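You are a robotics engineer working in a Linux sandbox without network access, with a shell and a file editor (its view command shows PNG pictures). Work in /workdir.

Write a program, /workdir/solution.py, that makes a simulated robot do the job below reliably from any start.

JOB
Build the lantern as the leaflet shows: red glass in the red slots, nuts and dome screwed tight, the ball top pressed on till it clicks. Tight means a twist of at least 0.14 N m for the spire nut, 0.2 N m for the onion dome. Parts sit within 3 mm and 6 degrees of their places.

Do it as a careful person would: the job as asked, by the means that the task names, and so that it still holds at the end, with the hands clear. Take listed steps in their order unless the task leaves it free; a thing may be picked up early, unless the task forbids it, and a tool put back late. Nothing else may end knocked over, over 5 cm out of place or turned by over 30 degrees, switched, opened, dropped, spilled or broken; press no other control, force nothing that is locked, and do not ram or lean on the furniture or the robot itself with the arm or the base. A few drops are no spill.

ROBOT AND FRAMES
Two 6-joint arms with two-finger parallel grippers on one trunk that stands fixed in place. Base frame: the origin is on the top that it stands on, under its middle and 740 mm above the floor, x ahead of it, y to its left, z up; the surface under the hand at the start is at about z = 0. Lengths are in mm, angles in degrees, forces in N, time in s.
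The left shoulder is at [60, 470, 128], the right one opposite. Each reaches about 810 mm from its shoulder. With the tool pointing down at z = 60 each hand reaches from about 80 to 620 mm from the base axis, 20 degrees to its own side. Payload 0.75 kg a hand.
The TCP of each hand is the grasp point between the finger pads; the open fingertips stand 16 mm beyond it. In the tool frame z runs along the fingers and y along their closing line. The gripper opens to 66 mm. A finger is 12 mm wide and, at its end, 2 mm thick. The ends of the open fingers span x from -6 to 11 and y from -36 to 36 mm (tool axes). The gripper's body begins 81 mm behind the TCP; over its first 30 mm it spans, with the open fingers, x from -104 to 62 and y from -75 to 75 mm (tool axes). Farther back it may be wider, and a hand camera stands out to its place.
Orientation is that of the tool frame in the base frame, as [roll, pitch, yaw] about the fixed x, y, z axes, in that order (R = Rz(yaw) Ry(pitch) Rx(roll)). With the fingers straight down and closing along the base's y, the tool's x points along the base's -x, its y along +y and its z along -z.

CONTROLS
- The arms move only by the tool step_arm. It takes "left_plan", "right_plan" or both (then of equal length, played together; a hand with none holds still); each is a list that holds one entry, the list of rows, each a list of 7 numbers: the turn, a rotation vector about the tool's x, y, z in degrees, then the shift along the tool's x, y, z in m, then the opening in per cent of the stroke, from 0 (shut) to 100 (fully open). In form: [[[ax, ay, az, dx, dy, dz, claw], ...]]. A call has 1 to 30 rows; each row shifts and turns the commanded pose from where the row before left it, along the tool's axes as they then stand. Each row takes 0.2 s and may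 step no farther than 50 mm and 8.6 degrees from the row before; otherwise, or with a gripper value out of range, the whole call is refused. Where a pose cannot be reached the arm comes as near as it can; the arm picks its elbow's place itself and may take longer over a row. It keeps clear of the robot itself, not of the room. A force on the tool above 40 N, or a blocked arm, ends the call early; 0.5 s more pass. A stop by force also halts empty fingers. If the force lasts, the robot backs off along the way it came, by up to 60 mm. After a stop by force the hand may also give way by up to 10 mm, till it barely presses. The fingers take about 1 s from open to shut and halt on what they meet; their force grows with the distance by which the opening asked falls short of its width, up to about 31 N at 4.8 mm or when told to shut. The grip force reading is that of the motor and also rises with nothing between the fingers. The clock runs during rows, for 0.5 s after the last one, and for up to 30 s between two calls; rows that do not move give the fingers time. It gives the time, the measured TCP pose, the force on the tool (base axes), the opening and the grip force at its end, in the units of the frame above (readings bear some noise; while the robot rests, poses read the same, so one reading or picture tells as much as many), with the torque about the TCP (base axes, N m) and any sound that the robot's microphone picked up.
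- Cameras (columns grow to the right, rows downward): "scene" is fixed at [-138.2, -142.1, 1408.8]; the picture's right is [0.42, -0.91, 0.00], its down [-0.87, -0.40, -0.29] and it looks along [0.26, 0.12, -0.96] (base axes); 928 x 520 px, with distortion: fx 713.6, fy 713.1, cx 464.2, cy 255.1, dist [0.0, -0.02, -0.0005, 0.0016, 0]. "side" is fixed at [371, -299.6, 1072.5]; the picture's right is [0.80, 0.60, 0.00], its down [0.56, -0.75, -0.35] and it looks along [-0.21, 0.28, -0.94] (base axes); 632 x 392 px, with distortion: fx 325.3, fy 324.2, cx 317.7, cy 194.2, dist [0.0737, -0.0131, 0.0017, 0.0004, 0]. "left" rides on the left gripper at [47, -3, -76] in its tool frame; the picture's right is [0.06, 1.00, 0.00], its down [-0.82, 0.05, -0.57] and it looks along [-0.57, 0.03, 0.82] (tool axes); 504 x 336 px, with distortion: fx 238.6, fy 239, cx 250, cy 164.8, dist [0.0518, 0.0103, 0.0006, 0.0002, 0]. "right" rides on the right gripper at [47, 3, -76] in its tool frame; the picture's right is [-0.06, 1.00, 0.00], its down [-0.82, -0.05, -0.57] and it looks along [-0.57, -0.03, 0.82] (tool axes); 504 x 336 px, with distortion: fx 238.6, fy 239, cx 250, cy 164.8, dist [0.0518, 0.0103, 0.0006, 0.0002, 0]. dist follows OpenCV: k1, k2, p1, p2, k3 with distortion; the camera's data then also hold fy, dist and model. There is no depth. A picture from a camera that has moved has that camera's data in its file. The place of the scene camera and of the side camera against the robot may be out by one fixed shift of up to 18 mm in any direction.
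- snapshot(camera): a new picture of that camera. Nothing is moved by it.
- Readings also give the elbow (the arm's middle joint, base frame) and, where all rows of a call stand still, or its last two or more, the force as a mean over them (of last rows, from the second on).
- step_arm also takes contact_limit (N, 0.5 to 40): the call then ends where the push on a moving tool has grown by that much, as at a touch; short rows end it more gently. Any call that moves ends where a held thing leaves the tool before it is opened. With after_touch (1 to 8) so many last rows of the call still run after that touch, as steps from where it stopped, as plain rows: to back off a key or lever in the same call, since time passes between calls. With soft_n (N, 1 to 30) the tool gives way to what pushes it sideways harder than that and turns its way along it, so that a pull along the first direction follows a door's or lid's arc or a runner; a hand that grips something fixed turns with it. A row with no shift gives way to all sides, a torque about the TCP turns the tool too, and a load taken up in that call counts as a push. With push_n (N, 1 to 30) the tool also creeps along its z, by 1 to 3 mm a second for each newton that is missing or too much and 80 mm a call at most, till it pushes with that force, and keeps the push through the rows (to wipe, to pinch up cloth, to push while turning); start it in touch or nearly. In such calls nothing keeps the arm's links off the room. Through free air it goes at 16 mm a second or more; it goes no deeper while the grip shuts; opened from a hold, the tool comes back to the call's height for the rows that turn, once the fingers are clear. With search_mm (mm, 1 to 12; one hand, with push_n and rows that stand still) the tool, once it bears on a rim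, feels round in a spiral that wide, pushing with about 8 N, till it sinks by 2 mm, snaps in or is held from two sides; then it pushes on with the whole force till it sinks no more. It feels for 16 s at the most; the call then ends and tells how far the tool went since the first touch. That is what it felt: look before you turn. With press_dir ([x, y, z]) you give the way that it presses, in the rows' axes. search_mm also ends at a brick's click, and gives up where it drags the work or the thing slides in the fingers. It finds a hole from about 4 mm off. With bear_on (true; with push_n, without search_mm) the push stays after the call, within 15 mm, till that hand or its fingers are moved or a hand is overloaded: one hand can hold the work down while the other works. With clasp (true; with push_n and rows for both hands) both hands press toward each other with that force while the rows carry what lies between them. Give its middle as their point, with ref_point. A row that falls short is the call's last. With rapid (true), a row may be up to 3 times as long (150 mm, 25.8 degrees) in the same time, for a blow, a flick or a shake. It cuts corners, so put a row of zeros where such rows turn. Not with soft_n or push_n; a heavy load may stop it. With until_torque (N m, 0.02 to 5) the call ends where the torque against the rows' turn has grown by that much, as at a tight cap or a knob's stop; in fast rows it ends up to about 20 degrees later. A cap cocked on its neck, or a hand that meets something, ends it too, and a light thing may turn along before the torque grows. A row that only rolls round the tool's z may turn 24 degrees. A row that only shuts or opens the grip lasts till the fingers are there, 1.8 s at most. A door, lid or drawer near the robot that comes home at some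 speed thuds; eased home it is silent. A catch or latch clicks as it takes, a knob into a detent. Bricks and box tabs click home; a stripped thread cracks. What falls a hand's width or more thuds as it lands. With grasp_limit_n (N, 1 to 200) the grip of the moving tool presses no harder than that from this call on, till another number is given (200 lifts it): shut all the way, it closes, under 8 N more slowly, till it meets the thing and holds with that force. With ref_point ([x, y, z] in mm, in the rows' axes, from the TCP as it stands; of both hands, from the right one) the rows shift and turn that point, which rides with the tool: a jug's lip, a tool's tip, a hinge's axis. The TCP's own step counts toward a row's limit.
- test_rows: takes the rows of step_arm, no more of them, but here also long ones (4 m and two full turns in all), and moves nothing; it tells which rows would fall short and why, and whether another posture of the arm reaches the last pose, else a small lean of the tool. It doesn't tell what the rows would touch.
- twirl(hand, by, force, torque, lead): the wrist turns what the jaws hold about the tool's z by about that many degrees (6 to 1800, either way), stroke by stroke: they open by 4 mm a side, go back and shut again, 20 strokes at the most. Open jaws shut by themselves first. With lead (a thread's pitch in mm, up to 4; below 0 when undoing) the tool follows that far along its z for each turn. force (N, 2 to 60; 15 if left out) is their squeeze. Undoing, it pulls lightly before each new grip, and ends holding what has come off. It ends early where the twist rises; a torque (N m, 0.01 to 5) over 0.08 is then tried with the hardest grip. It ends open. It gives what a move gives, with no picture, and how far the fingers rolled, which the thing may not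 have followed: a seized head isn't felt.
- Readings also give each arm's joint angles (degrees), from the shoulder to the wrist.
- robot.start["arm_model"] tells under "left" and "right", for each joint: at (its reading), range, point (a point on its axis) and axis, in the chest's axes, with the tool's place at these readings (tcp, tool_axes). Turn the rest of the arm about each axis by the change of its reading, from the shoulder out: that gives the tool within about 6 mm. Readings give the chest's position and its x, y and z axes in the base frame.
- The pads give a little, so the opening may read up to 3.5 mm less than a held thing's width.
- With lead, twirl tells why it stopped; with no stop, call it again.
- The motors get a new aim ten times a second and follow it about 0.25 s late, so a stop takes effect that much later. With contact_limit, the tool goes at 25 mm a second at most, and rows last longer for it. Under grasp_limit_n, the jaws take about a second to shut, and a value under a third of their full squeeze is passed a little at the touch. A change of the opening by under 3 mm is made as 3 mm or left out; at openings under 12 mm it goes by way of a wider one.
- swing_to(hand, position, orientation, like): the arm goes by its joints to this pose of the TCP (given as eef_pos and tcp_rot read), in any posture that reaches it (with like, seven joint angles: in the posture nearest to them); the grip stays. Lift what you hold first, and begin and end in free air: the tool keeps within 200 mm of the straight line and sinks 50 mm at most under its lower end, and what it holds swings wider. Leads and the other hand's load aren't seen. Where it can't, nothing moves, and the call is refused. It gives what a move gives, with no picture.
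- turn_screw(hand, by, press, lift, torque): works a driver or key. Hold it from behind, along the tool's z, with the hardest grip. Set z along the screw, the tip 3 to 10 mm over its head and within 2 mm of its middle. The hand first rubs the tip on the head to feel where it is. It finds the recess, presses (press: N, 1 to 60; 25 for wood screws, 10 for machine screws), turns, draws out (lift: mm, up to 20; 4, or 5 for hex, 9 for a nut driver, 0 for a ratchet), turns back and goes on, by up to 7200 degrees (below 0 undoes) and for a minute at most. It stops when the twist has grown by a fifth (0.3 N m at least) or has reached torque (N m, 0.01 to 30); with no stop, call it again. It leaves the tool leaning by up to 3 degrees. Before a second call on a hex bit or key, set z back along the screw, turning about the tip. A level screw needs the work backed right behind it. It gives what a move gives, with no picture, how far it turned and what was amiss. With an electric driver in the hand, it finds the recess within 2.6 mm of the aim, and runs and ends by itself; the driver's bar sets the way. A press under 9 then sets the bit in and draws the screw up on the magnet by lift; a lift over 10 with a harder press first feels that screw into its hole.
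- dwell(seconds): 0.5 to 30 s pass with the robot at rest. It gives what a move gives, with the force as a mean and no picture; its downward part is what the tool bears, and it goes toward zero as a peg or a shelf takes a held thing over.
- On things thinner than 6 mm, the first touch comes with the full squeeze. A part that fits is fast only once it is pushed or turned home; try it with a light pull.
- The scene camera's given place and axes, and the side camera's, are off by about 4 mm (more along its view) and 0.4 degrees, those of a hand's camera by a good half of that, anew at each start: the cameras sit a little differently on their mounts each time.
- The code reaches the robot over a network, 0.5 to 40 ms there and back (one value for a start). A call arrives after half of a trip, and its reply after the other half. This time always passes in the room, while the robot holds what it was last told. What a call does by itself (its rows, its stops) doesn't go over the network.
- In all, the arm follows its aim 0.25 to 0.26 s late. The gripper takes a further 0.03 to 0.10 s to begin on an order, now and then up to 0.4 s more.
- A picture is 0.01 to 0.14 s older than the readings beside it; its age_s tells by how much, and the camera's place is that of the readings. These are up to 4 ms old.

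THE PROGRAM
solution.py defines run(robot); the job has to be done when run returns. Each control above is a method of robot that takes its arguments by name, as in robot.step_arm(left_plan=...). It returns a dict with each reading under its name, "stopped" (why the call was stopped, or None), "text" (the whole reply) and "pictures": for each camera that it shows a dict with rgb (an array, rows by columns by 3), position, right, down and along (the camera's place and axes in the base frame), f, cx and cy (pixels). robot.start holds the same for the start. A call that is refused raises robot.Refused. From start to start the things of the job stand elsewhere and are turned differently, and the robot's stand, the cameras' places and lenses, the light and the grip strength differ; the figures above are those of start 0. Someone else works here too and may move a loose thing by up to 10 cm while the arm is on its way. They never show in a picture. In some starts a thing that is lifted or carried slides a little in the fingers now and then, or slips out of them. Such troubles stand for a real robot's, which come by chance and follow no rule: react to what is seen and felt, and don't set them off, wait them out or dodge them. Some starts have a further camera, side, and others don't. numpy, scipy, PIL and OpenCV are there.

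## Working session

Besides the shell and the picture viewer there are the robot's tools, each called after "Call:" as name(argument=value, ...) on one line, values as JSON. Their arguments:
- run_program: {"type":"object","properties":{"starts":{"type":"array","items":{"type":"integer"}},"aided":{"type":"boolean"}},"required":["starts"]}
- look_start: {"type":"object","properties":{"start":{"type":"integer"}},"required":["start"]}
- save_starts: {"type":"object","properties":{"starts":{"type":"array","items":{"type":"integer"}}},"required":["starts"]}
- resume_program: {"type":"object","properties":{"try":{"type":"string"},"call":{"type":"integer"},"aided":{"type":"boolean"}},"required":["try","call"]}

Start 0 reads:
t: 0.0
left_eef_pos: [349.0, 231.0, 217.2]
left_tcp_rot: [179.5, -0.5, 179.9]
left_force: [0.3, -0.4, 0.1]
left_wrist_torque: [0.02, 0.01, 0.02]
left_gripper_width: 66.0
left_grip_force: 0.0
left_joint angles: [39.6, 3.5, 0.0, 87.9, 0.0, 89.4, 39.5]
left_elbow: [120.0, 421.0, 423.9]
right_eef_pos: [351.6, -40.8, 215.7]
right_tcp_rot: [-179.4, -0.3, -179.9]
right_force: [-0.5, 0.1, -0.5]
right_wrist_torque: [0.03, -0.01, -0.01]
right_gripper_width: 66.0
right_grip_force: 0.2
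right_joint angles: [55.8, 39.3, 0.0, 32.6, -0.1, 108.8, 55.7]
right_elbow: [192.8, -274.9, 322.1]
chest position: [0.2, -0.0, 128.2]
chest axes: [[1.0, -0.0002, 0.0], [0.0002, 1.0, 0.0], [0.0, 0.0, 1.0]]
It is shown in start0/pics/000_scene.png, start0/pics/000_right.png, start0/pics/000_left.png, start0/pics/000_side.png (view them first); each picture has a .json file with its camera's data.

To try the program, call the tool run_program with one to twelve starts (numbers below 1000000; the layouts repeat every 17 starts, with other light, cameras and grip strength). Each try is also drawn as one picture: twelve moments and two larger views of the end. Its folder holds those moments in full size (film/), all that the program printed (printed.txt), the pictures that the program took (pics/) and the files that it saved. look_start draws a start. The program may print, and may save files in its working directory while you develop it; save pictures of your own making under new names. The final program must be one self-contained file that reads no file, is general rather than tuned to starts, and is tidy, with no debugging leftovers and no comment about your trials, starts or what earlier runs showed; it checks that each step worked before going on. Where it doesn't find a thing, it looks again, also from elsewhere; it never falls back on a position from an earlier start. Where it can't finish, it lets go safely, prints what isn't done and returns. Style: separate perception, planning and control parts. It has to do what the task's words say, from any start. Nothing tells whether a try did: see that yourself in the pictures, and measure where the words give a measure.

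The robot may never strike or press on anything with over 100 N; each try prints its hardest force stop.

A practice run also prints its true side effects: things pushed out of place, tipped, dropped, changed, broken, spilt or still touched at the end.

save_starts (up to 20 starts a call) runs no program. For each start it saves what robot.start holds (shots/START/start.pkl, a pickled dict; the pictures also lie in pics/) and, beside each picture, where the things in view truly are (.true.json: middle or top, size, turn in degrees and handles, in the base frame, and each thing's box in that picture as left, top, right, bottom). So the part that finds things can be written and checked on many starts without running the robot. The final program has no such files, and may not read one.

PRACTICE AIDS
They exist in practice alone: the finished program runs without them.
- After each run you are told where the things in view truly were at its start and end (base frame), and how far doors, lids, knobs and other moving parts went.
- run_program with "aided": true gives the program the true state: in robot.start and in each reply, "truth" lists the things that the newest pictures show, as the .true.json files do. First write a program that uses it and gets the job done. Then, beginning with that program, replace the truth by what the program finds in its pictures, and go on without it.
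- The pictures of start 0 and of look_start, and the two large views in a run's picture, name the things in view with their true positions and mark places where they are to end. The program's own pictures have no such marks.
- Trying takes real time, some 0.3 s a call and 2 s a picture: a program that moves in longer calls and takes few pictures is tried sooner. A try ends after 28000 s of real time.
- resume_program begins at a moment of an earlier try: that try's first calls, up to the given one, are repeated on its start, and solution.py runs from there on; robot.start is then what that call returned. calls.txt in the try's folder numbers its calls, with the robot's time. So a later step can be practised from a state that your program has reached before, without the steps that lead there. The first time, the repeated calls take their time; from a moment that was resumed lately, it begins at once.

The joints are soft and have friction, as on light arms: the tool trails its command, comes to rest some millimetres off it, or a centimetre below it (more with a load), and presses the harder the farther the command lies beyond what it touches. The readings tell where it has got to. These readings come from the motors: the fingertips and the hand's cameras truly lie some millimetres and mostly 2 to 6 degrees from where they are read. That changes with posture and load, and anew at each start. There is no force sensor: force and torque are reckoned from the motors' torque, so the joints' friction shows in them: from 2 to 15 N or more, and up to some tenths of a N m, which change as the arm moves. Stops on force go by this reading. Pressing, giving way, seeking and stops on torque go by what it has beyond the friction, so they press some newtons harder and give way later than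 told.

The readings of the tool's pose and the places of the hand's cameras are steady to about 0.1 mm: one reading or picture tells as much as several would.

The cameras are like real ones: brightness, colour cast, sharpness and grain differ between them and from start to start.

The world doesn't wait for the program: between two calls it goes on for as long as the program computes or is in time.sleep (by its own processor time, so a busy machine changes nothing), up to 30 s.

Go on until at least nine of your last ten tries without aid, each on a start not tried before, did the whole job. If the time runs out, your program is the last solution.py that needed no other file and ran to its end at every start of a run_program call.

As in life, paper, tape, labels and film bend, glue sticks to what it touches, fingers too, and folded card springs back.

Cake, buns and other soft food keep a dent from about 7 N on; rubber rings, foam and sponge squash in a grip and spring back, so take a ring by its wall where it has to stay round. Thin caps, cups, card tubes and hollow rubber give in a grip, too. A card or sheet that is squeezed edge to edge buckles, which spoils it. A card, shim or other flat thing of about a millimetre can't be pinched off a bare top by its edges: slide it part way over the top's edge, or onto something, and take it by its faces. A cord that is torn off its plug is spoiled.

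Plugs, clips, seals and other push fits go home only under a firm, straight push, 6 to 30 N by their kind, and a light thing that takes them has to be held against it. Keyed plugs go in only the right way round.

```bash
cd /workdir; ls -laR . | head -50; nproc; free -g; python3 -c "import cv2, numpy, scipy; print(cv2.__version__, numpy.__version__, scipy.__version__)"
```

```text
.:
total 16
drwxr-xr-x  4 agent agent 4096 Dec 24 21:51 .
drwxr-xr-x 22 root  root  4096 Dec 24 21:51 ..
drwxr-xr-x  2 agent agent 4096 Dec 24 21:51 pics
drwxr-xr-x  3 agent agent 4096 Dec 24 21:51 start0

./pics:
total 8
drwxr-xr-x 2 agent agent 4096 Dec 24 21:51 .
drwxr-xr-x 4 agent agent 4096 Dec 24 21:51 ..

./start0:
total 12
drwxr-xr-x 3 agent agent 4096 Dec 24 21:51 .
drwxr-xr-x 4 agent agent 4096 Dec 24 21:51 ..
drwxr-xr-x 2 agent agent 4096 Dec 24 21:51 pics

./start0/pics:
total 1356
drwxr-xr-x 2 agent agent   4096 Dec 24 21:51 .
drwxr-xr-x 3 agent agent   4096 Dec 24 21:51 ..
-rw-r--r-- 1 agent agent    271 Jan  1  1970 000_left.json
-rw-r--r-- 1 agent agent 212705 Jan  1  1970 000_left.png
-rw-r--r-- 1 agent agent    274 Jan  1  1970 000_right.json
-rw-r--r-- 1 agent agent 243747 Jan  1  1970 000_right.png
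-rw-r--r-- 1 agent agent    270 Jan  1  1970 000_scene.json
-rw-r--r-- 1 agent agent 560633 Jan  1  1970 000_scene.png
-rw-r--r-- 1 agent agent    272 Jan  1  1970 000_side.json
-rw-r--r-- 1 agent agent 343413 Jan  1  1970 000_side.png
2
               total        used        free      shared  buff/cache   available
Mem:               3           0           3           0           0           3
Swap:              0           0           0
4.12.0 2.3.5 1.16.1
```

View /workdir/start0/pics/000_scene.png

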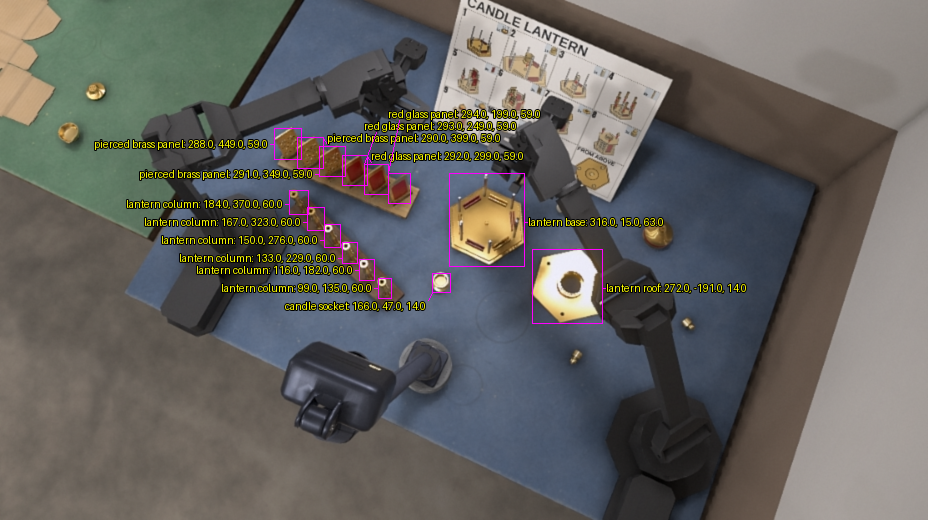

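View /workdir/start0/pics/000_right.png

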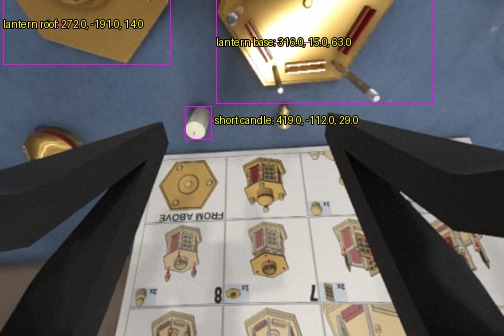

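View /workdir/start0/pics/000_left.png

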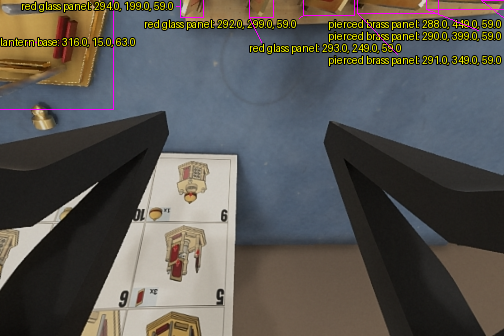

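View /workdir/start0/pics/000_side.png

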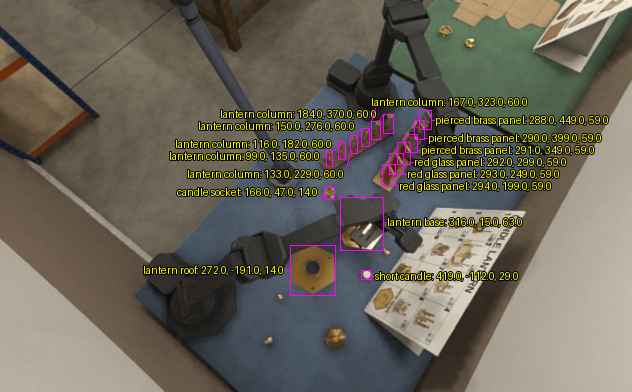

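Call:
save_starts(starts=[0,1,2,3,4,5,6,7,8,9,10,11,12,13,14,15,16])

```text
shots/0: start.pkl, pics/000_scene.true.json, pics/000_right.true.json, pics/000_left.true.json, pics/000_side.true.json
shots/1: start.pkl, pics/000_scene.true.json, pics/000_right.true.json, pics/000_left.true.json, pics/000_side.true.json
shots/2: start.pkl, pics/000_scene.true.json, pics/000_right.true.json, pics/000_left.true.json, pics/000_side.true.json
shots/3: start.pkl, pics/000_scene.true.json, pics/000_right.true.json, pics/000_left.true.json, pics/000_side.true.json
shots/4: start.pkl, pics/000_scene.true.json, pics/000_right.true.json, pics/000_left.true.json, pics/000_side.true.json
shots/5: start.pkl, pics/000_scene.true.json, pics/000_right.true.json, pics/000_left.true.json, pics/000_side.true.json
shots/6: start.pkl, pics/000_scene.true.json, pics/000_right.true.json, pics/000_left.true.json, pics/000_side.true.json
shots/7: start.pkl, pics/000_scene.true.json, pics/000_right.true.json, pics/000_left.true.json, pics/000_side.true.json
shots/8: start.pkl, pics/000_scene.true.json, pics/000_right.true.json, pics/000_left.true.json, pics/000_side.true.json
shots/9: start.pkl, pics/000_scene.true.json, pics/000_right.true.json, pics/000_left.true.json, pics/000_side.true.json
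shots/10: start.pkl, pics/000_scene.true.json, pics/000_right.true.json, pics/000_left.true.json, pics/000_side.true.json
shots/11: start.pkl, pics/000_scene.true.json, pics/000_right.true.json, pics/000_left.true.json, pics/000_side.true.json
shots/12: start.pkl, pics/000_scene.true.json, pics/000_right.true.json, pics/000_left.true.json, pics/000_side.true.json
shots/13: start.pkl, pics/000_scene.true.json, pics/000_right.true.json, pics/000_left.true.json, pics/000_side.true.json
shots/14: start.pkl, pics/000_scene.true.json, pics/000_right.true.json, pics/000_left.true.json, pics/000_side.true.json
shots/15: start.pkl, pics/000_scene.true.json, pics/000_right.true.json, pics/000_left.true.json, pics/000_side.true.json
shots/16: start.pkl, pics/000_scene.true.json, pics/000_right.true.json, pics/000_left.true.json, pics/000_side.true.json
```

```bash
cd /workdir; cat start0/pics/*.json; ls shots shots/0 shots/0/pics; cat shots/0/pics/*scene.true.json
```

```text
{"position": [303.1, 228.4, 293.7], "right": [-0.0575, 0.9983, 0.009], "down": [0.8218, 0.0422, 0.5683], "along": [0.5669, 0.0401, -0.8229], "f": 238.6, "cx": 250.0, "cy": 164.8, "fy": 239.0, "dist": [0.0518, 0.0103, 0.0006, 0.0002, 0], "model": "radial", "age_s": 0.048}{"position": [304.7, -36.9, 291.6], "right": [0.0588, 0.9982, -0.0115], "down": [0.8198, -0.0417, 0.5712], "along": [0.5698, -0.0431, -0.8206], "f": 238.6, "cx": 250.0, "cy": 164.8, "fy": 239.0, "dist": [0.0518, 0.0103, 0.0006, 0.0002, 0], "model": "radial", "age_s": 0.048}{"position": [-138.2, -142.1, 1408.8], "right": [0.4193, -0.9079, 0.0], "down": [-0.87, -0.4018, -0.2856], "along": [0.2593, 0.1198, -0.9583], "f": 713.6, "cx": 464.2, "cy": 255.1, "fy": 713.1, "dist": [0.0, -0.02, -0.0005, 0.0016, 0], "model": "radial", "age_s": 0.116}{"position":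 [371.0, -299.6, 1072.5], "right": [0.7989, 0.6014, 0.0], "down": [0.5629, -0.7478, -0.3521], "along": [-0.2117, 0.2813, -0.936], "f": 325.3, "cx": 317.7, "cy": 194.2, "fy": 324.2, "dist": [0.0737, -0.0131, 0.0017, 0.0004, 0], "model": "radial", "age_s": 0.12}shots:
0
1
10
11
12
13
14
15
16
2
3
4
5
6
7
8
9

shots/0:
pics
start.pkl

shots/0/pics:
000_left.json
000_left.png
000_left.true.json
000_right.json
000_right.png
000_right.true.json
000_scene.json
000_scene.png
000_scene.true.json
000_side.json
000_side.png
000_side.true.json
{"time_s": 0.0, "things": [{"name": "lantern base", "centre": [316.0, 15.0, 63.0], "size": [172.0, 149.0, 126.0], "yaw": 88.0, "tilt": 0, "foot_top_z": [0.0, 126.0], "box": [449, 173, 524, 266]}, {"name": "candle socket", "centre": [166.0, 47.0, 14.0], "size": [36.0, 36.0, 28.0], "yaw": 5.0, "tilt": 0, "foot_top_z": [0.0, 28.0], "box": [432, 273, 450, 292]}, {"name": "short candle", "centre": [419.0, -112.0, 29.0], "size": [22.0, 22.0, 57.0], "yaw": 112.0, "tilt": 0, "foot_top_z": [0.0, 57.0]}, {"name": "lantern column", "centre": [184.0, 370.0, 60.0], "size": [16.0, 16.0, 96.0], "yaw": -110.0, "tilt": 0, "foot_top_z": [12.0, 108.0], "box": [289, 190, 308, 214]}, {"name": "pierced brass panel", "centre": [288.0, 449.0, 59.0], "size": [44.0, 2.0, 94.0], "yaw": -29.0, "tilt": 2, "foot_top_z": [12.0, 106.0], "box": [274, 128, 301, 159]}, {"name": "lantern column", "centre": [167.0, 323.0, 60.0], "size": [16.0, 16.0, 96.0], "yaw": -110.0, "tilt": 0, "foot_top_z": [12.0, 108.0], "box": [307, 207, 324, 230]}, {"name": "red glass panel", "centre": [292.0, 299.0, 59.0], "size": [44.0, 2.0, 94.0], "yaw": -29.0, "tilt": 2, "foot_top_z": [12.0, 106.0], "box": [342, 155, 367, 185]}, {"name": "lantern column", "centre": [150.0, 276.0, 60.0], "size": [16.0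, 16.0, 96.0], "yaw": -110.0, "tilt": 0, "foot_top_z": [12.0, 108.0], "box": [324, 224, 340, 247]}, {"name": "pierced brass panel", "centre": [290.0, 399.0, 59.0], "size": [44.0, 2.0, 94.0], "yaw": -29.0, "tilt": 2, "foot_top_z": [12.0, 106.0], "box": [297, 137, 323, 168]}, {"name": "lantern column", "centre": [133.0, 229.0, 60.0], "size": [16.0, 16.0, 96.0], "yaw": -110.0, "tilt": 0, "foot_top_z": [12.0, 108.0], "box": [342, 242, 357, 263]}, {"name": "red glass panel", "centre": [293.0, 249.0, 59.0], "size": [44.0, 2.0, 94.0], "yaw": -29.0, "tilt": 2, "foot_top_z": [12.0, 106.0], "box": [364, 164, 388, 194]}, {"name": "lantern column", "centre": [116.0, 182.0, 60.0], "size": [16.0, 16.0, 96.0], "yaw": -110.0, "tilt": 0, "foot_top_z": [12.0, 108.0], "box": [359, 259, 374, 280]}, {"name": "pierced brass panel", "centre": [291.0, 349.0, 59.0], "size": [44.0, 2.0, 94.0], "yaw": -29.0, "tilt": 2, "foot_top_z": [12.0, 106.0], "box": [319, 146, 345, 176]}, {"name": "lantern column", "centre": [99.0, 135.0, 60.0], "size": [16.0, 16.0, 96.0], "yaw": -110.0, "tilt": 0, "foot_top_z": [12.0, 108.0], "box": [378, 278, 391, 298]}, {"name": "red glass panel", "centre": [294.0, 199.0, 59.0], "size": [44.0, 2.0, 94.0], "yaw": -29.0, "tilt": 2, "foot_top_z": [12.0, 106.0], "box": [388, 173, 410, 203]}, {"name": "lantern roof", "centre": [272.0, -191.0, 14.0], "size": [160.0, 139.0, 28.0], "yaw": -112.0, "tilt": 0, "foot_top_z": [0.0, 28.0], "box": [532, 249, 602, 323]}]}
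```

```bash
cd /workdir; python3 -c "
import json,glob,pickle
for s in range(17):
    seen={}
    for f in sorted(glob.glob(f'shots/{s}/pics/*.true.json')):
        for t in json.load(open(f))['things']:
            seen[(t['name'],tuple(t['centre']))]=t
    print(s,[f.split('_')[-1][:-10] for f in sorted(glob.glob(f'shots/{s}/pics/*.true.json'))])
    out=[]
    col=[k[1] for k in seen if 'column' in k[0]]
    pan=[(k[1],k[0][0],seen[k]['yaw']) for k in seen if 'panel' in k[0]]
    for k,t in sorted(seen.items()):
        if 'column' in k[0] or 'panel' in k[0]: continue
        out.append('%s %s y%d'%(k[0],[int(x) for x in k[1]],t['yaw']))
    print('  ','; '.join(out))
    col.sort(key=lambda c:c[1]); pan.sort(key=lambda c:c[0][1])
    print('   cols',len(col),col[0],col[-1],' pans',''.join(p[1] for p in pan),pan[0][0],pan[-1][0],pan[0][2])
d=pickle.load(open('shots/0/start.pkl','rb'))
print(d.keys())
print(d['arm_model'])
print(d['text'])
"

```

```text
0 ['left', 'right', 'scene', 'side']
   candle socket [166, 47, 14] y5; lantern base [316, 15, 63] y88; lantern roof [272, -191, 14] y-112; short candle [419, -112, 29] y112
   cols 6 (99.0, 135.0, 60.0) (184.0, 370.0, 60.0)  pans rrrppp (294.0, 199.0, 59.0) (288.0, 449.0, 59.0) -29.0
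1 ['left', 'right', 'scene', 'side']
   candle socket [430, -172, 14] y-165; lantern base [295, -98, 63] y-104; lantern roof [257, -337, 14] y-74; short candle [459, -266, 29] y60
   cols 6 (236.0, 67.0, 60.0) (307.0, 307.0, 60.0)  pans rrrppp (419.0, 47.0, 59.0) (414.0, 297.0, 59.0) -29.0
2 ['left', 'right', 'scene', 'side']
   candle socket [398, -93, 14] y98; lantern base [266, -19, 63] y-93; lantern roof [301, -295, 14] y-89; short candle [165, -350, 29] y-128
   cols 6 (293.0, 118.0, 60.0) (248.0, 364.0, 60.0)  pans rrrppp (380.0, 119.0, 59.0) (377.0, 369.0, 59.0) -29.0
3 ['left', 'right', 'scene', 'side']
   candle socket [137, -193, 14] y-69; lantern base [289, -57, 63] y-94; lantern roof [274, -342, 14] y-1; short candle [403, 50, 29] y24
   cols 6 (282.0, 102.0, 60.0) (300.0, 351.0, 60.0)  pans rrrppp (421.0, 125.0, 59.0) (391.0, 373.0, 59.0) -23.0
4 ['left', 'right', 'scene', 'side']
   candle socket [410, -54, 14] y-37; lantern base [287, -30, 63] y-90; lantern roof [278, -294, 14] y57; short candle [470, -367, 29] y70
   cols 6 (268.0, 121.0, 60.0) (255.0, 371.0, 60.0)  pans rrrppp (454.0, 71.0, 59.0) (448.0, 321.0, 59.0) -29.0
5 ['left', 'right', 'scene', 'side']
   candle socket [512, -415, 14] y11; lantern base [247, -27, 63] y-89; lantern roof [261, -277, 14] y-84; short candle [388, -121, 29] y-100
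   cols 6 (246.0, 130.0, 60.0) (130.0, 351.0, 60.0)  pans rrrppp (399.0, 121.0, 59.0) (373.0, 370.0, 59.0) -24.0
6 ['left', 'right', 'scene', 'side']
   candle socket [472, -152, 14] y-131; lantern base [287, -30, 63] y-90; lantern roof [234, -356, 14] y118; short candle [433, -59, 29] y-93
   cols 6 (194.0, 161.0, 60.0) (225.0, 409.0, 60.0)  pans rrrppp (431.0, 121.0, 59.0) (331.0, 350.0, 59.0) -7.0
7 ['left', 'right', 'scene', 'side']
   candle socket [396, -276, 14] y180; lantern base [264, -9, 63] y-105; lantern roof [150, -308, 14] y-107; short candle [136, 42, 29] y75
   cols 6 (208.0, 209.0, 60.0) (192.0, 459.0, 60.0)  pans rrrppp (374.0, 183.0, 59.0) (396.0, 432.0, 59.0) -35.0
8 ['left', 'right', 'scene', 'side']
   candle socket [449, -252, 14] y-155; lantern base [264, -51, 63] y-108; lantern roof [307, -429, 14] y-74; short candle [419, -118, 29] y29
   cols 6 (240.0, 119.0, 60.0) (268.0, 368.0, 60.0)  pans rrrppp (358.0, 126.0, 59.0) (370.0, 376.0, 59.0) -33.0
9 ['left', 'right', 'scene', 'side']
   candle socket [59, -217, 14] y-49; lantern base [209, 38, 63] y-91; lantern roof [269, -303, 14] y162; short candle [387, -124, 29] y2
   cols 6 (205.0, 194.0, 60.0) (206.0, 444.0, 60.0)  pans rrrppp (321.0, 197.0, 59.0) (297.0, 446.0, 59.0) -24.0
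10 ['left', 'right', 'scene', 'side']
   candle socket [102, -137, 14] y112; lantern base [267, -23, 63] y-92; lantern roof [267, -448, 14] y1; short candle [474, -49, 29] y92
   cols 6 (244.0, 131.0, 60.0) (255.0, 381.0, 60.0)  pans rrrppp (405.0, 48.0, 59.0) (400.0, 298.0, 59.0) -29.0
11 ['left', 'right', 'scene', 'side']
   candle socket [132, -223, 14] y-175; lantern base [276, -49, 63] y-82; lantern roof [264, -408, 14] y56; short candle [436, -57, 29] y57
   cols 6 (206.0, 155.0, 60.0) (181.0, 404.0, 60.0)  pans rrrppp (321.0, 158.0, 59.0) (324.0, 408.0, 59.0) -31.0
12 ['left', 'right', 'scene', 'side']
   candle socket [125, -321, 14] y51; lantern base [291, -51, 63] y-90; lantern roof [333, -287, 14] y-87; short candle [517, -370, 29] y144
   cols 6 (235.0, 94.0, 60.0) (145.0, 327.0, 60.0)  pans rrrppp (409.0, 145.0, 59.0) (358.0, 390.0, 59.0) -18.0
13 ['left', 'right', 'scene', 'side']
   candle socket [558, -321, 14] y9; lantern base [229, -54, 63] y-102; lantern roof [247, -329, 14] y-96; short candle [410, -6, 29] y93
   cols 6 (98.0, 90.0, 60.0) (133.0, 337.0, 60.0)  pans rrrppp (250.0, 125.0, 59.0) (343.0, 357.0, 59.0) -52.0
14 ['left', 'right', 'scene', 'side']
   candle socket [524, -348, 14] y131; lantern base [269, -35, 63] y-89; lantern roof [270, -329, 14] y109; short candle [465, -115, 29] y-127
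   cols 6 (216.0, 143.0, 60.0) (245.0, 392.0, 60.0)  pans rrrppp (456.0, 83.0, 59.0) (438.0, 332.0, 59.0) -26.0
15 ['left', 'right', 'scene', 'side']
   candle socket [428, -263, 14] y-56; lantern base [257, -23, 63] y-83; lantern roof [165, -303, 14] y-85; short candle [445, -93, 29] y45
   cols 6 (307.0, 130.0, 60.0) (228.0, 368.0, 60.0)  pans rrrppp (443.0, 123.0, 59.0) (447.0, 373.0, 59.0) -31.0
16 ['left', 'right', 'scene', 'side']
   candle socket [460, 20, 14] y-40; lantern base [315, -3, 63] y-90; lantern roof [376, -375, 14] y36; short candle [253, -223, 29] y-79
   cols 6 (254.0, 201.0, 60.0) (310.0, 444.0, 60.0)  pans rrrppp (413.0, 168.0, 59.0) (450.0, 415.0, 59.0) -39.0
dict_keys(['stopped', 'text', 't', 'left_eef_pos', 'left_tcp_rot', 'left_force', 'left_wrist_torque', 'left_gripper_width', 'left_grip_force', 'left_joint angles', 'left_elbow', 'right_eef_pos', 'right_tcp_rot', 'right_force', 'right_wrist_torque', 'right_gripper_width', 'right_grip_force', 'right_joint angles', 'right_elbow', 'chest position', 'chest axes', 'pictures', 'arm_model'])
{'left': {'at': [39.59, 3.47, 0.0, 87.85, -0.02, 89.44, 39.46], 'range': [[-175.0, 175.0], [-104.0, 70.0], [0.0, 0.0], [2.0, 178.0], [-175.0, 175.0], [-105.0, 126.0], [-175.0, 175.0]], 'point': [[60.0, 470.0, -48.0], [60.0, 470.0, 0.0], [60.0, 470.0, 0.0], [119.8, 420.6, 295.9], [273.9, 293.1, 291.3], [350.9, 229.4, 289.0], [349.9, 230.3, 184.2]], 'axis': [[0.0, 0.0, -1.0], [0.6373, 0.7706, 0.0], [0.0, 0.0, 0.0], [0.6373, 0.7706, 0.0], [-0.7704, 0.6371, 0.023], [0.6373, 0.7706, 0.0004], [0.01, -0.0088, 0.9999]], 'slides': [False, False, False, False, False, False, False], 'tcp': [349.0, 231.2, 89.3], 'tool_axes': [[-1.0, 0.0015, 0.0092], [0.0016, 1.0, 0.0087], [-0.0092, 0.0088, -0.9999]]}, 'right': {'at': [55.83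, 39.29, 0.0, 32.65, -0.06, 108.77, 55.68], 'range': [[-175.0, 175.0], [-104.0, 70.0], [0.0, 0.0], [2.0, 178.0], [-175.0, 175.0], [-105.0, 126.0], [-175.0, 175.0]], 'point': [[60.0, -470.0, -48.0], [60.0, -470.0, 0.0], [60.0, -470.0, 0.0], [192.6, -274.7, 194.5], [299.4, -117.3, 256.5], [352.8, -38.7, 287.5], [352.1, -39.8, 182.8]], 'axis': [[0.0, 0.0, 1.0], [-0.8274, 0.5616, 0.0], [0.0, 0.0, 0.0], [-0.8274, 0.5616, 0.0], [0.5339, 0.7866, 0.31], [-0.8272, 0.5619, -0.0009], [-0.0062, -0.0108, -0.9999]], 'slides': [False, False, False, False, False, False, False], 'tcp': [351.6, -40.8, 87.8], 'tool_axes': [[-1.0, -0.0015, 0.0054], [-0.0016, 0.9999, -0.0108], [-0.0054, -0.0108, -0.9999]]}}
t: 0.0
left_eef_pos: [349.0, 231.0, 217.2]
left_tcp_rot: [179.5, -0.5, 179.9]
left_force: [0.3, -0.4, 0.1]
left_wrist_torque: [0.02, 0.01, 0.02]
left_gripper_width: 66.0
left_grip_force: 0.0
left_joint angles: [39.6, 3.5, 0.0, 87.9, 0.0, 89.4, 39.5]
left_elbow: [120.0, 421.0, 423.9]
right_eef_pos: [351.6, -40.8, 215.7]
right_tcp_rot: [-179.4, -0.3, -179.9]
right_force: [-0.5, 0.1, -0.5]
right_wrist_torque: [0.03, -0.01, -0.01]
right_gripper_width: 66.0
right_grip_force: 0.2
right_joint angles: [55.8, 39.3, 0.0, 32.6, -0.1, 108.8, 55.7]
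right_elbow: [192.8, -274.9, 322.1]
chest position: [0.2, -0.0, 128.2]
chest axes: [[1.0, -0.0002, 0.0], [0.0002, 1.0, 0.0], [0.0, 0.0, 1.0]]
```

```bash
cd /workdir; python3 -c "
import cv2
im=cv2.imread('shots/0/pics/000_scene.png')
c=im[0:340,260:720]
cv2.imwrite('/tmp/a.png',cv2.resize(c,None,fx=3,fy=3,interpolation=cv2.INTER_CUBIC))
"

```

```text
(no output)
```

View /tmp/a.png

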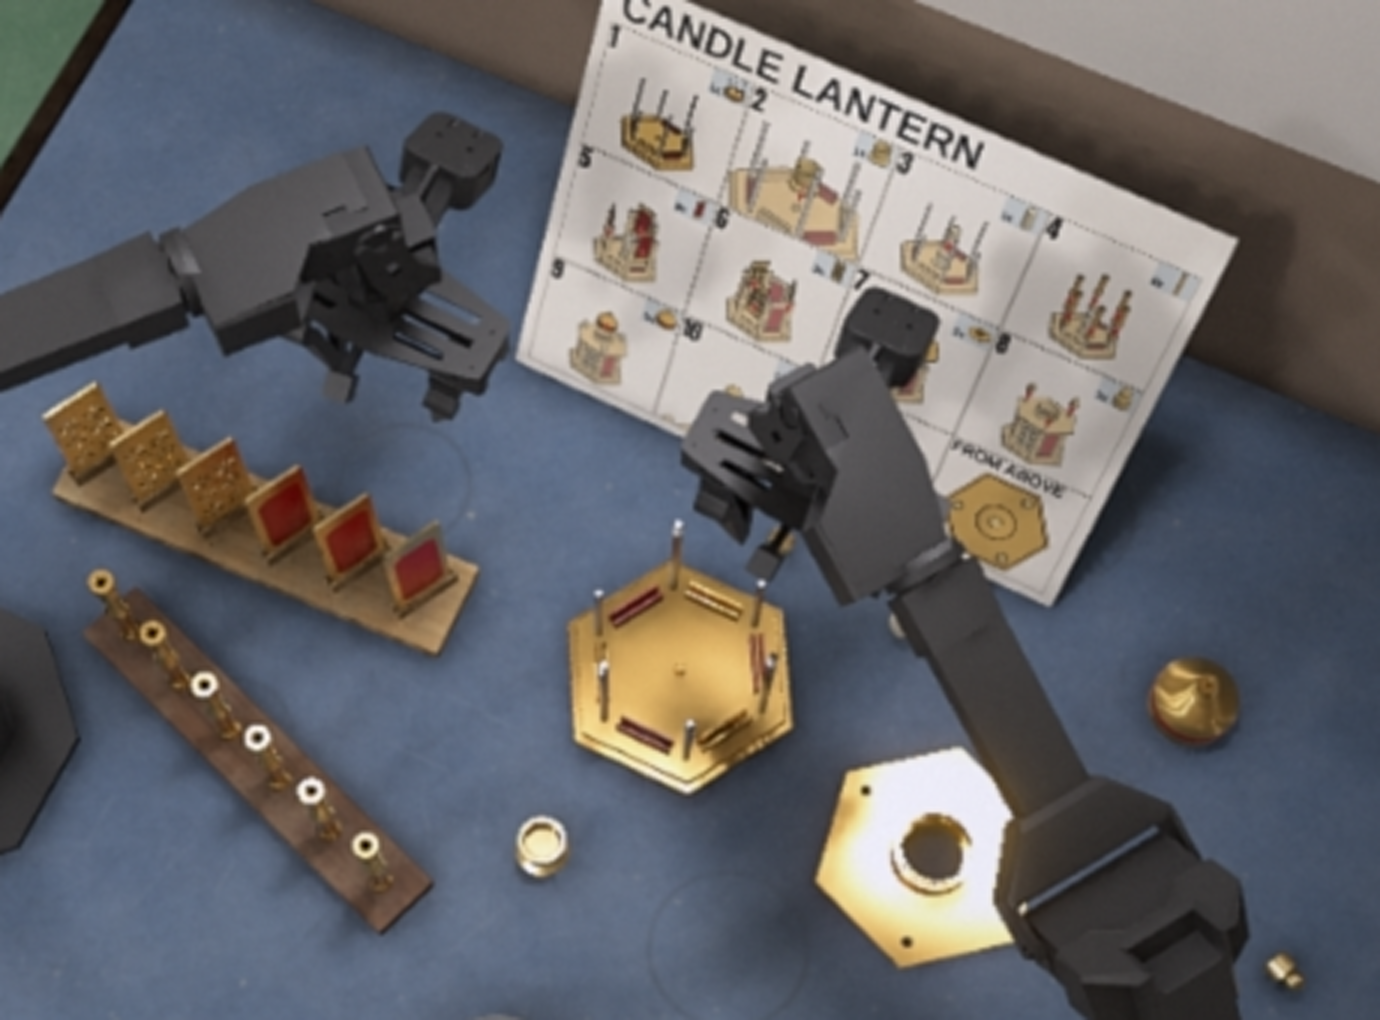

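```bash
cd /workdir; python3 -c "
import cv2,numpy as np
ims=[cv2.imread(f'shots/{s}/pics/000_scene.png') for s in range(1,17)]
print([i.shape for i in ims])
ims=[cv2.resize(i,(928,520)) for i in ims]
cv2.imwrite('/tmp/a.png',np.vstack([np.hstack(ims[0:2]),np.hstack(ims[2:4])]))
import json
for s in range(17):
    j=json.load(open(f'shots/{s}/pics/000_scene.json'));k=json.load(open(f'shots/{s}/pics/000_right.json'));print(s,j['position'],j['along'],j['f'],k['f'],k['cx'],k['cy'],k['dist'])
"

```

```text
[(520, 928, 3), (520, 928, 3), (520, 928, 3), (520, 928, 3), (520, 928, 3), (520, 928, 3), (520, 928, 3), (520, 928, 3), (520, 928, 3), (520, 928, 3), (520, 928, 3), (520, 928, 3), (520, 928, 3), (520, 928, 3), (520, 928, 3), (520, 928, 3)]
0 [-138.2, -142.1, 1408.8] [0.2593, 0.1198, -0.9583] 713.6 238.6 250.0 164.8 [0.0518, 0.0103, 0.0006, 0.0002, 0]
1 [611.1, 509.0, 801.3] [-0.3576, -0.544, -0.759] 634.2 238.6 250.0 164.8 [0.0518, 0.0103, 0.0006, 0.0002, 0]
2 [35.3, 545.5, 864.7] [0.2728, -0.5174, -0.8111] 713.6 238.6 250.0 164.8 [0.0518, 0.0103, 0.0006, 0.0002, 0]
3 [617.2, -518.0, 806.1] [-0.3251, 0.5465, -0.7718] 499.9 238.6 250.0 164.8 [0.0518, 0.0103, 0.0006, 0.0002, 0]
4 [512.0, 669.9, 681.8] [-0.2386, -0.7066, -0.6662] 648.1 238.6 250.0 164.8 [0.0518, 0.0103, 0.0006, 0.0002, 0]
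5 [-46.9, -502.8, 935.9] [0.4012, 0.4919, -0.7727] 642.9 238.6 250.0 164.8 [0.0518, 0.0103, 0.0006, 0.0002, 0]
6 [-176.6, -415.9, 915.2] [0.4142, 0.3901, -0.8223] 639.0 238.6 250.0 164.8 [0.0518, 0.0103, 0.0006, 0.0002, 0]
7 [293.6, 745.3, 726.1] [-0.0372, -0.7127, -0.7005] 536.1 238.6 250.0 164.8 [0.0518, 0.0103, 0.0006, 0.0002, 0]
8 [607.6, 641.2, 1200.1] [-0.2871, -0.4791, -0.8295] 713.6 238.6 250.0 164.8 [0.0518, 0.0103, 0.0006, 0.0002, 0]
9 [-284.4, -459.9, 857.4] [0.4677, 0.521, -0.714] 601.3 238.6 250.0 164.8 [0.0518, 0.0103, 0.0006, 0.0002, 0]
10 [532.0, 802.9, 1071.2] [-0.1819, -0.6122, -0.7695] 713.6 238.6 250.0 164.8 [0.0518, 0.0103, 0.0006, 0.0002, 0]
11 [-67.7, -460.8, 952.9] [0.3374, 0.4427, -0.8308] 578.4 238.6 250.0 164.8 [0.0518, 0.0103, 0.0006, 0.0002, 0]
12 [551.4, 686.3, 728.8] [-0.3555, -0.666, -0.6558] 571.7 238.6 250.0 164.8 [0.0518, 0.0103, 0.0006, 0.0002, 0]
13 [562.2, 550.3, 798.9] [-0.3611, -0.5394, -0.7607] 618.5 238.6 250.0 164.8 [0.0518, 0.0103, 0.0006, 0.0002, 0]
14 [590.8, 721.2, 617.0] [-0.3235, -0.7425, -0.5866] 713.6 238.6 250.0 164.8 [0.0518, 0.0103, 0.0006, 0.0002, 0]
15 [-268.8, -499.9, 690.8] [0.5974, 0.4498, -0.6639] 664.8 238.6 250.0 164.8 [0.0518, 0.0103, 0.0006, 0.0002, 0]
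16 [601.7, 487.9, 941.6] [-0.2897, -0.3896, -0.8742] 608.7 238.6 250.0 164.8 [0.0518, 0.0103, 0.0006, 0.0002, 0]
```

View /tmp/a.png

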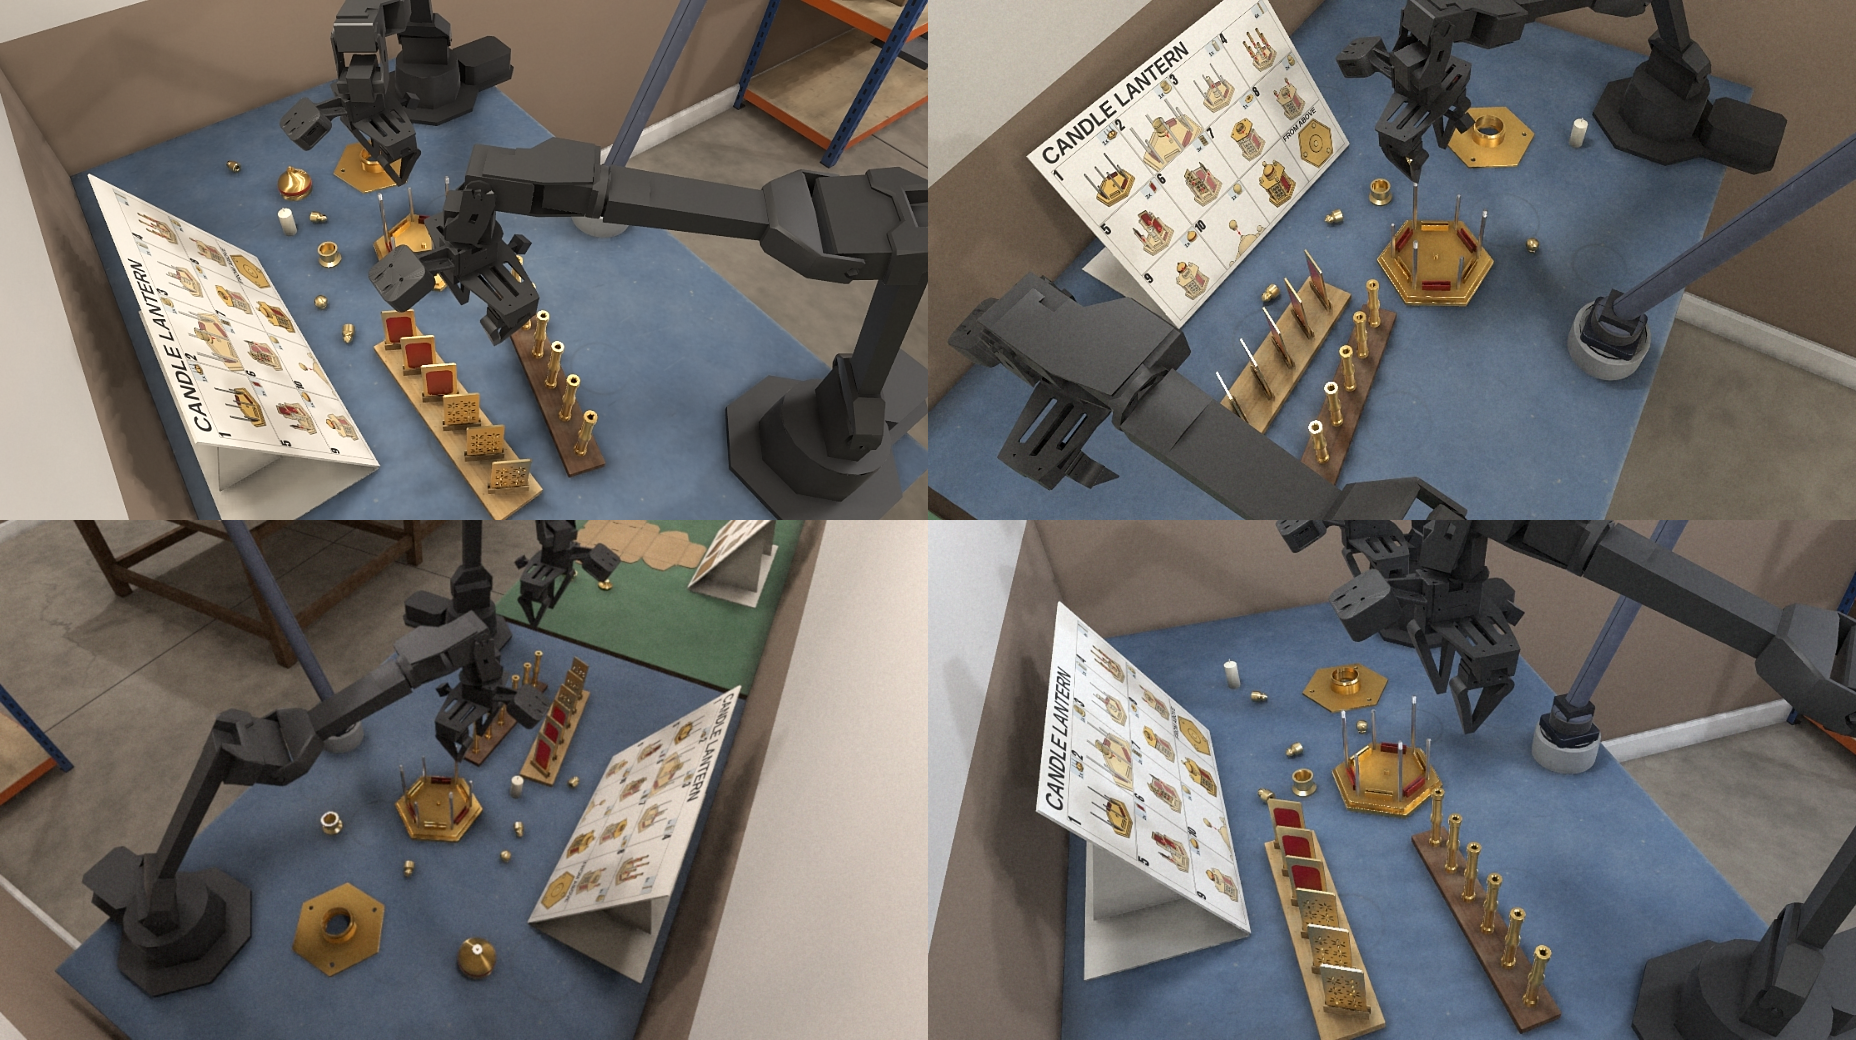

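```bash
mkdir -p /workdir/dev; cd /workdir; cat > solution.py <<'EOF'
import numpy as np, time, pickle
from scipy.spatial.transform import Rotation as Rot
def rpy(v): return Rot.from_euler('xyz', v, degrees=True).as_matrix()
def down(yaw, pitch=0):
    return Rot.from_euler('z', yaw, degrees=True).as_matrix() @ Rot.from_euler('y', pitch, degrees=True).as_matrix() @ np.diag([-1.,1,-1])
LOG=[]
class A:
    def __init__(s, robot, h):
        s.r=robot; s.h=h; st=robot.start
        s.p=np.array(st[h+'_eef_pos']); s.R=rpy(st[h+'_tcp_rot']); s.g=100
    def go(s,p,R,g=None,**kw):
        p=np.array(p,float)
        if g is not None: s.g=g
        rv=Rot.from_matrix(s.R.T@R).as_rotvec(degrees=True)
        n=int(max(1,np.ceil(np.linalg.norm(p-s.p)/30),np.ceil(np.linalg.norm(rv)/8)))
        rows=[];Rc=s.R
        for i in range(n):
            d=Rc.T@(p-s.p)/n/1000
            rows.append([*map(float,rv/n),*map(float,d),s.g]); Rc=Rc@Rot.from_rotvec(rv/n,degrees=True).as_matrix()
        t=time.time()
        o=s.r.step_arm(**{s.h+'_plan':[rows]},**kw)
        s.p=p;s.R=R
        print(s.h,'cmd',p.round(1),'got',o[s.h+'_eef_pos'],'rot err',Rot.from_matrix(rpy(o[s.h+'_tcp_rot'])@R.T).as_rotvec(degrees=True).round(1),o[s.h+'_force'],o['stopped'],list(o.get('pictures',{})),'t',o['t'],round(time.time()-t,2))
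        return o
    def snap(s,c=None):
        t=time.time()
        o=s.r.snapshot(camera=c or s.h); print('snap',round(time.time()-t,2)); LOG.append(o); return o
def run(robot):
    print([t['name'] for t in robot.start.get('truth',[])])
    R=A(robot,'right'); L=A(robot,'left')
    o=L.go([250,400,230],down(0)); print(o['text'])
    o=L.snap(); print(o['text'])
    R.go([350,-300,220],down(0,25)); R.snap()
    R.snap('scene')
    R.go([150,-280,200],down(0,25)); R.snap()
    R.go([330,0,200],down(0,25)); R.snap()
    R.go([400,-100,100],down(0,0)); R.snap()
    R.go([330,-300,100],down(0,0)); R.snap()
    R.go([330,-300,200],down(0,0)); 
    L.go([250,300,200],down(0,25)); L.snap()
    L.go([290,199,130],down(-29,0)); L.snap()
    L.go([116,182,130],down(-20,0)); L.snap()
    L.go([116,182,200],down(-20,0));
    L.go([316,15,170],down(-60,0)); L.snap()
    pickle.dump(LOG,open('log.pkl','wb'))
EOF
```

```text
(no output)
```

Call:
run_program(starts=[0], aided=true)

```text
start 0: the program ran to its end; ended at 22 s after 23 calls; force stops 0; side effects: none; picture: runs/002_start0/film.png
truly, at the start (base frame, mm): lantern base middle [316.0, 15.0, 63.0], turned 88.0 degrees; candle socket middle [166.0, 47.0, 14.0], turned 5.0 degrees; short candle middle [419.0, -112.0, 29.0], turned 112.0 degrees; lantern column middle [184.0, 370.0, 60.0], turned -110.0 degrees; pierced brass panel middle [288.0, 449.0, 59.0], turned -29.0 degrees; lantern column middle [167.0, 323.0, 60.0], turned -110.0 degrees; red glass panel middle [292.0, 299.0, 59.0], turned -29.0 degrees; lantern column middle [150.0, 276.0, 60.0], turned -110.0 degrees; pierced brass panel middle [290.0, 399.0, 59.0], turned -29.0 degrees; lantern column middle [133.0, 229.0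, 60.0], turned -110.0 degrees; red glass panel middle [293.0, 249.0, 59.0], turned -29.0 degrees; lantern column middle [116.0, 182.0, 60.0], turned -110.0 degrees; pierced brass panel middle [291.0, 349.0, 59.0], turned -29.0 degrees; lantern column middle [99.0, 135.0, 60.0], turned -110.0 degrees; red glass panel middle [294.0, 199.0, 59.0], turned -29.0 degrees; lantern roof middle [272.0, -191.0, 14.0], turned -112.0 degrees
truly, at the end (base frame, mm): lantern base middle [316.0, 15.0, 63.0], turned 88.0 degrees; candle socket middle [166.0, 47.0, 14.0], turned 5.0 degrees; short candle middle [419.0, -112.0, 29.0], turned 112.0 degrees; lantern column middle [184.0, 370.0, 60.0], turned -110.0 degrees; pierced brass panel middle [288.0, 449.0, 59.0], turned -29.0 degrees; lantern column middle [167.0, 323.0, 60.0], turned -110.0 degrees; red glass panel middle [292.0, 299.0, 59.0], turned -29.0 degrees; lantern column middle [150.0, 276.0, 60.0], turned -110.0 degrees; pierced brass panel middle [290.0, 399.0, 59.0], turned -29.0 degrees; lantern column middle [133.0, 229.0, 60.0], turned -110.0 degrees; red glass panel middle [293.0, 249.0, 59.0], turned -29.0 degrees; lantern column middle [116.0, 182.0, 60.0], turned -110.0 degrees; pierced brass panel middle [291.0, 349.0, 59.0], turned -29.0 degrees; lantern column middle [99.0, 135.0, 60.0], turned -110.0 degrees; red glass panel middle [294.0, 199.0, 59.0], turned -29.0 degrees; lantern roof middle [272.0, -191.0, 14.0], turned -112.0 degrees
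 'lantern column', 'pierced brass panel', 'lantern column', 'red glass panel', 'lantern column', 'pierced brass panel', 'lantern column', 'red glass panel', 'lantern column', 'pierced brass panel', 'lantern column', 'red glass panel', 'lantern roof']
left cmd [250. 400. 230.] got [252.3, 396.2, 229.7] rot err [-0.4  0.  -0.3] [9.6, -5.3, 5.8] None [] t 2.0 1.96
t: 2.0
left_eef_pos: [252.3, 396.2, 229.7]
left_tcp_rot: [-179.6, 0.0, 179.7]
left_force: [9.6, -5.3, 5.8]
left_wrist_torque: [-0.01, -0.33, 0.05]
left_gripper_width: 66.0
left_grip_force: 0.1
left_joint angles: [20.6, -29.1, 0.0, 117.2, 0.4, 91.9, 20.3]
left_elbow: [-28.0, 503.0, 419.1]
right_eef_pos: [351.5, -41.1, 212.5]
right_tcp_rot: [-179.1, -0.5, -179.9]
right_force: [-8.3, -12.4, -9.6]
right_wrist_torque: [0.26, -0.23, -0.04]
right_gripper_width: 66.0
right_grip_force: 0.1
right_joint angles: [55.8, 39.3, 0.0, 33.3, -0.1, 108.4, 55.7]
right_elbow: [193.0, -275.0, 322.9]
left joints allow a turn about the tool's z of: [190.0, -150.0]
chest position: [0.2, -0.0, 128.2]
chest axes: [[1.0, 0.0, 0.0], [0.0, 1.0, 0.0], [0.0, 0.0, 1.0]]
snap 0.59
taken
right cmd [ 350. -300.  220.] got [353.7, -297.6, 214.4] rot err [ 0.3  0.6 -0.1] [15.5, 6.7, 2.8] None [] t 4.3 2.4
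snap 0.67
snap 1.17
right cmd [ 150. -280.  200.] got [153.7, -281.2, 199.6] rot err [0.2 0.  0. ] [9.2, 8.8, 3.5] None [] t 6.3 1.85
snap 0.57
right cmd [330.   0. 200.] got [309.7, -34.0, 206.1] rot err [ 0.6 -0.5 -0.3] [-10.7, -13.1, -3.3] None [] t 9.2 3.47
snap 0.59
right cmd [ 400. -100.  100.] got [381.7, -131.7, 89.7] rot err [-0.7  1.2 -0.1] [14.0, 14.9, 0.0] None [] t 11.0 1.89
snap 1.1
right cmd [ 330. -300.  100.] got [307.5, -333.8, 96.3] rot err [0.2 0.6 0.1] [11.4, 7.1, -0.4] None [] t 13.1 2.2
snap 0.63
right cmd [ 330. -300.  200.] got [306.5, -333.8, 191.3] rot err [0.1 0.9 0.2] [2.1, 0.9, -8.7] None [] t 14.4 1.38
left cmd [250. 300. 200.] got [248.4, 303.4, 200.8] rot err [-0.1 -0.9  0. ] [-10.0, 7.6, -6.0] None [] t 15.8 1.4
snap 0.62
left cmd [290. 199. 130.] got [289.0, 200.7, 134.7] rot err [-0.4 -0.   0.5] [-3.4, 5.4, 2.3] None [] t 17.3 1.71
snap 1.09
left cmd [116. 182. 130.] got [121.0, 179.3, 125.2] rot err [ 0.9 -0.3 -0.2] [4.7, -13.8, 2.2] None [] t 19.0 2.12
snap 0.55
left cmd [116. 182. 200.] got [117.3, 181.4, 190.2] rot err [ 1.5 -0.3 -0.4] [1.6, 0.9, -9.0] None [] t 20.2 1.48
left cmd [316.  15. 170.] got [312.8, 14.7, 172.0] rot err [ 0.5 -0.4  0.3] [-12.0, 23.1, -8.4] None [] t 22.5 2.45
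snap 1.01
```

```bash
cd /workdir; ls runs/002_start0 runs/002_start0/pics; cat runs/002_start0/calls.txt | head -8; cat > dev/mont.py <<'EOF'
import sys,cv2,numpy as np
def mont(ims,cols,scale=1.0,out='/tmp/a.png'):
    ims=[cv2.resize(i,None,fx=scale,fy=scale,interpolation=cv2.INTER_CUBIC if scale>1 else cv2.INTER_AREA) for i in ims]
    h=max(i.shape[0] for i in ims);w=max(i.shape[1] for i in ims)
    rows=-(-len(ims)//cols)
    M=np.zeros((rows*h,cols*w,3),np.uint8)
    for k,i in enumerate(ims):
        M[k//cols*h:k//cols*h+i.shape[0],k%cols*w:k%cols*w+i.shape[1]]=i
    cv2.imwrite(out,M)
if __name__=='__main__':
    ims=[]
    for f in sys.argv[3:]:
        i=cv2.imread(f); cv2.putText(i,f.split('/')[-1][:-4],(3,12),0,0.4,(0,255,0),1); ims.append(i)
    mont(ims,int(sys.argv[1]),float(sys.argv[2]))
EOF
python3 dev/mont.py 3 1.25 $(ls runs/002_start0/pics/*_{right,left}.png | sort | tail -9)
```

```text
runs/002_start0:
calls.txt
film
film.png
log.pkl
pics
printed.txt
solution.py

runs/002_start0/pics:
000_left.json
000_left.png
000_right.json
000_right.png
000_scene.json
000_scene.png
000_side.json
000_side.png
002_left.json
002_left.png
004_right.json
004_right.png
005_scene.json
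005_scene.png
007_right.json
007_right.png
009_right.json
009_right.png
012_right.json
012_right.png
014_right.json
014_right.png
017_left.json
017_left.png
020_left.json
020_left.png
022_left.json
022_left.png
026_left.json
026_left.png
1 2.0 s step_arm
2 2.0 s snapshot
3 4.3 s step_arm
4 4.3 s snapshot
5 4.3 s snapshot
6 6.3 s step_arm
7 6.3 s snapshot
8 9.2 s step_arm
```

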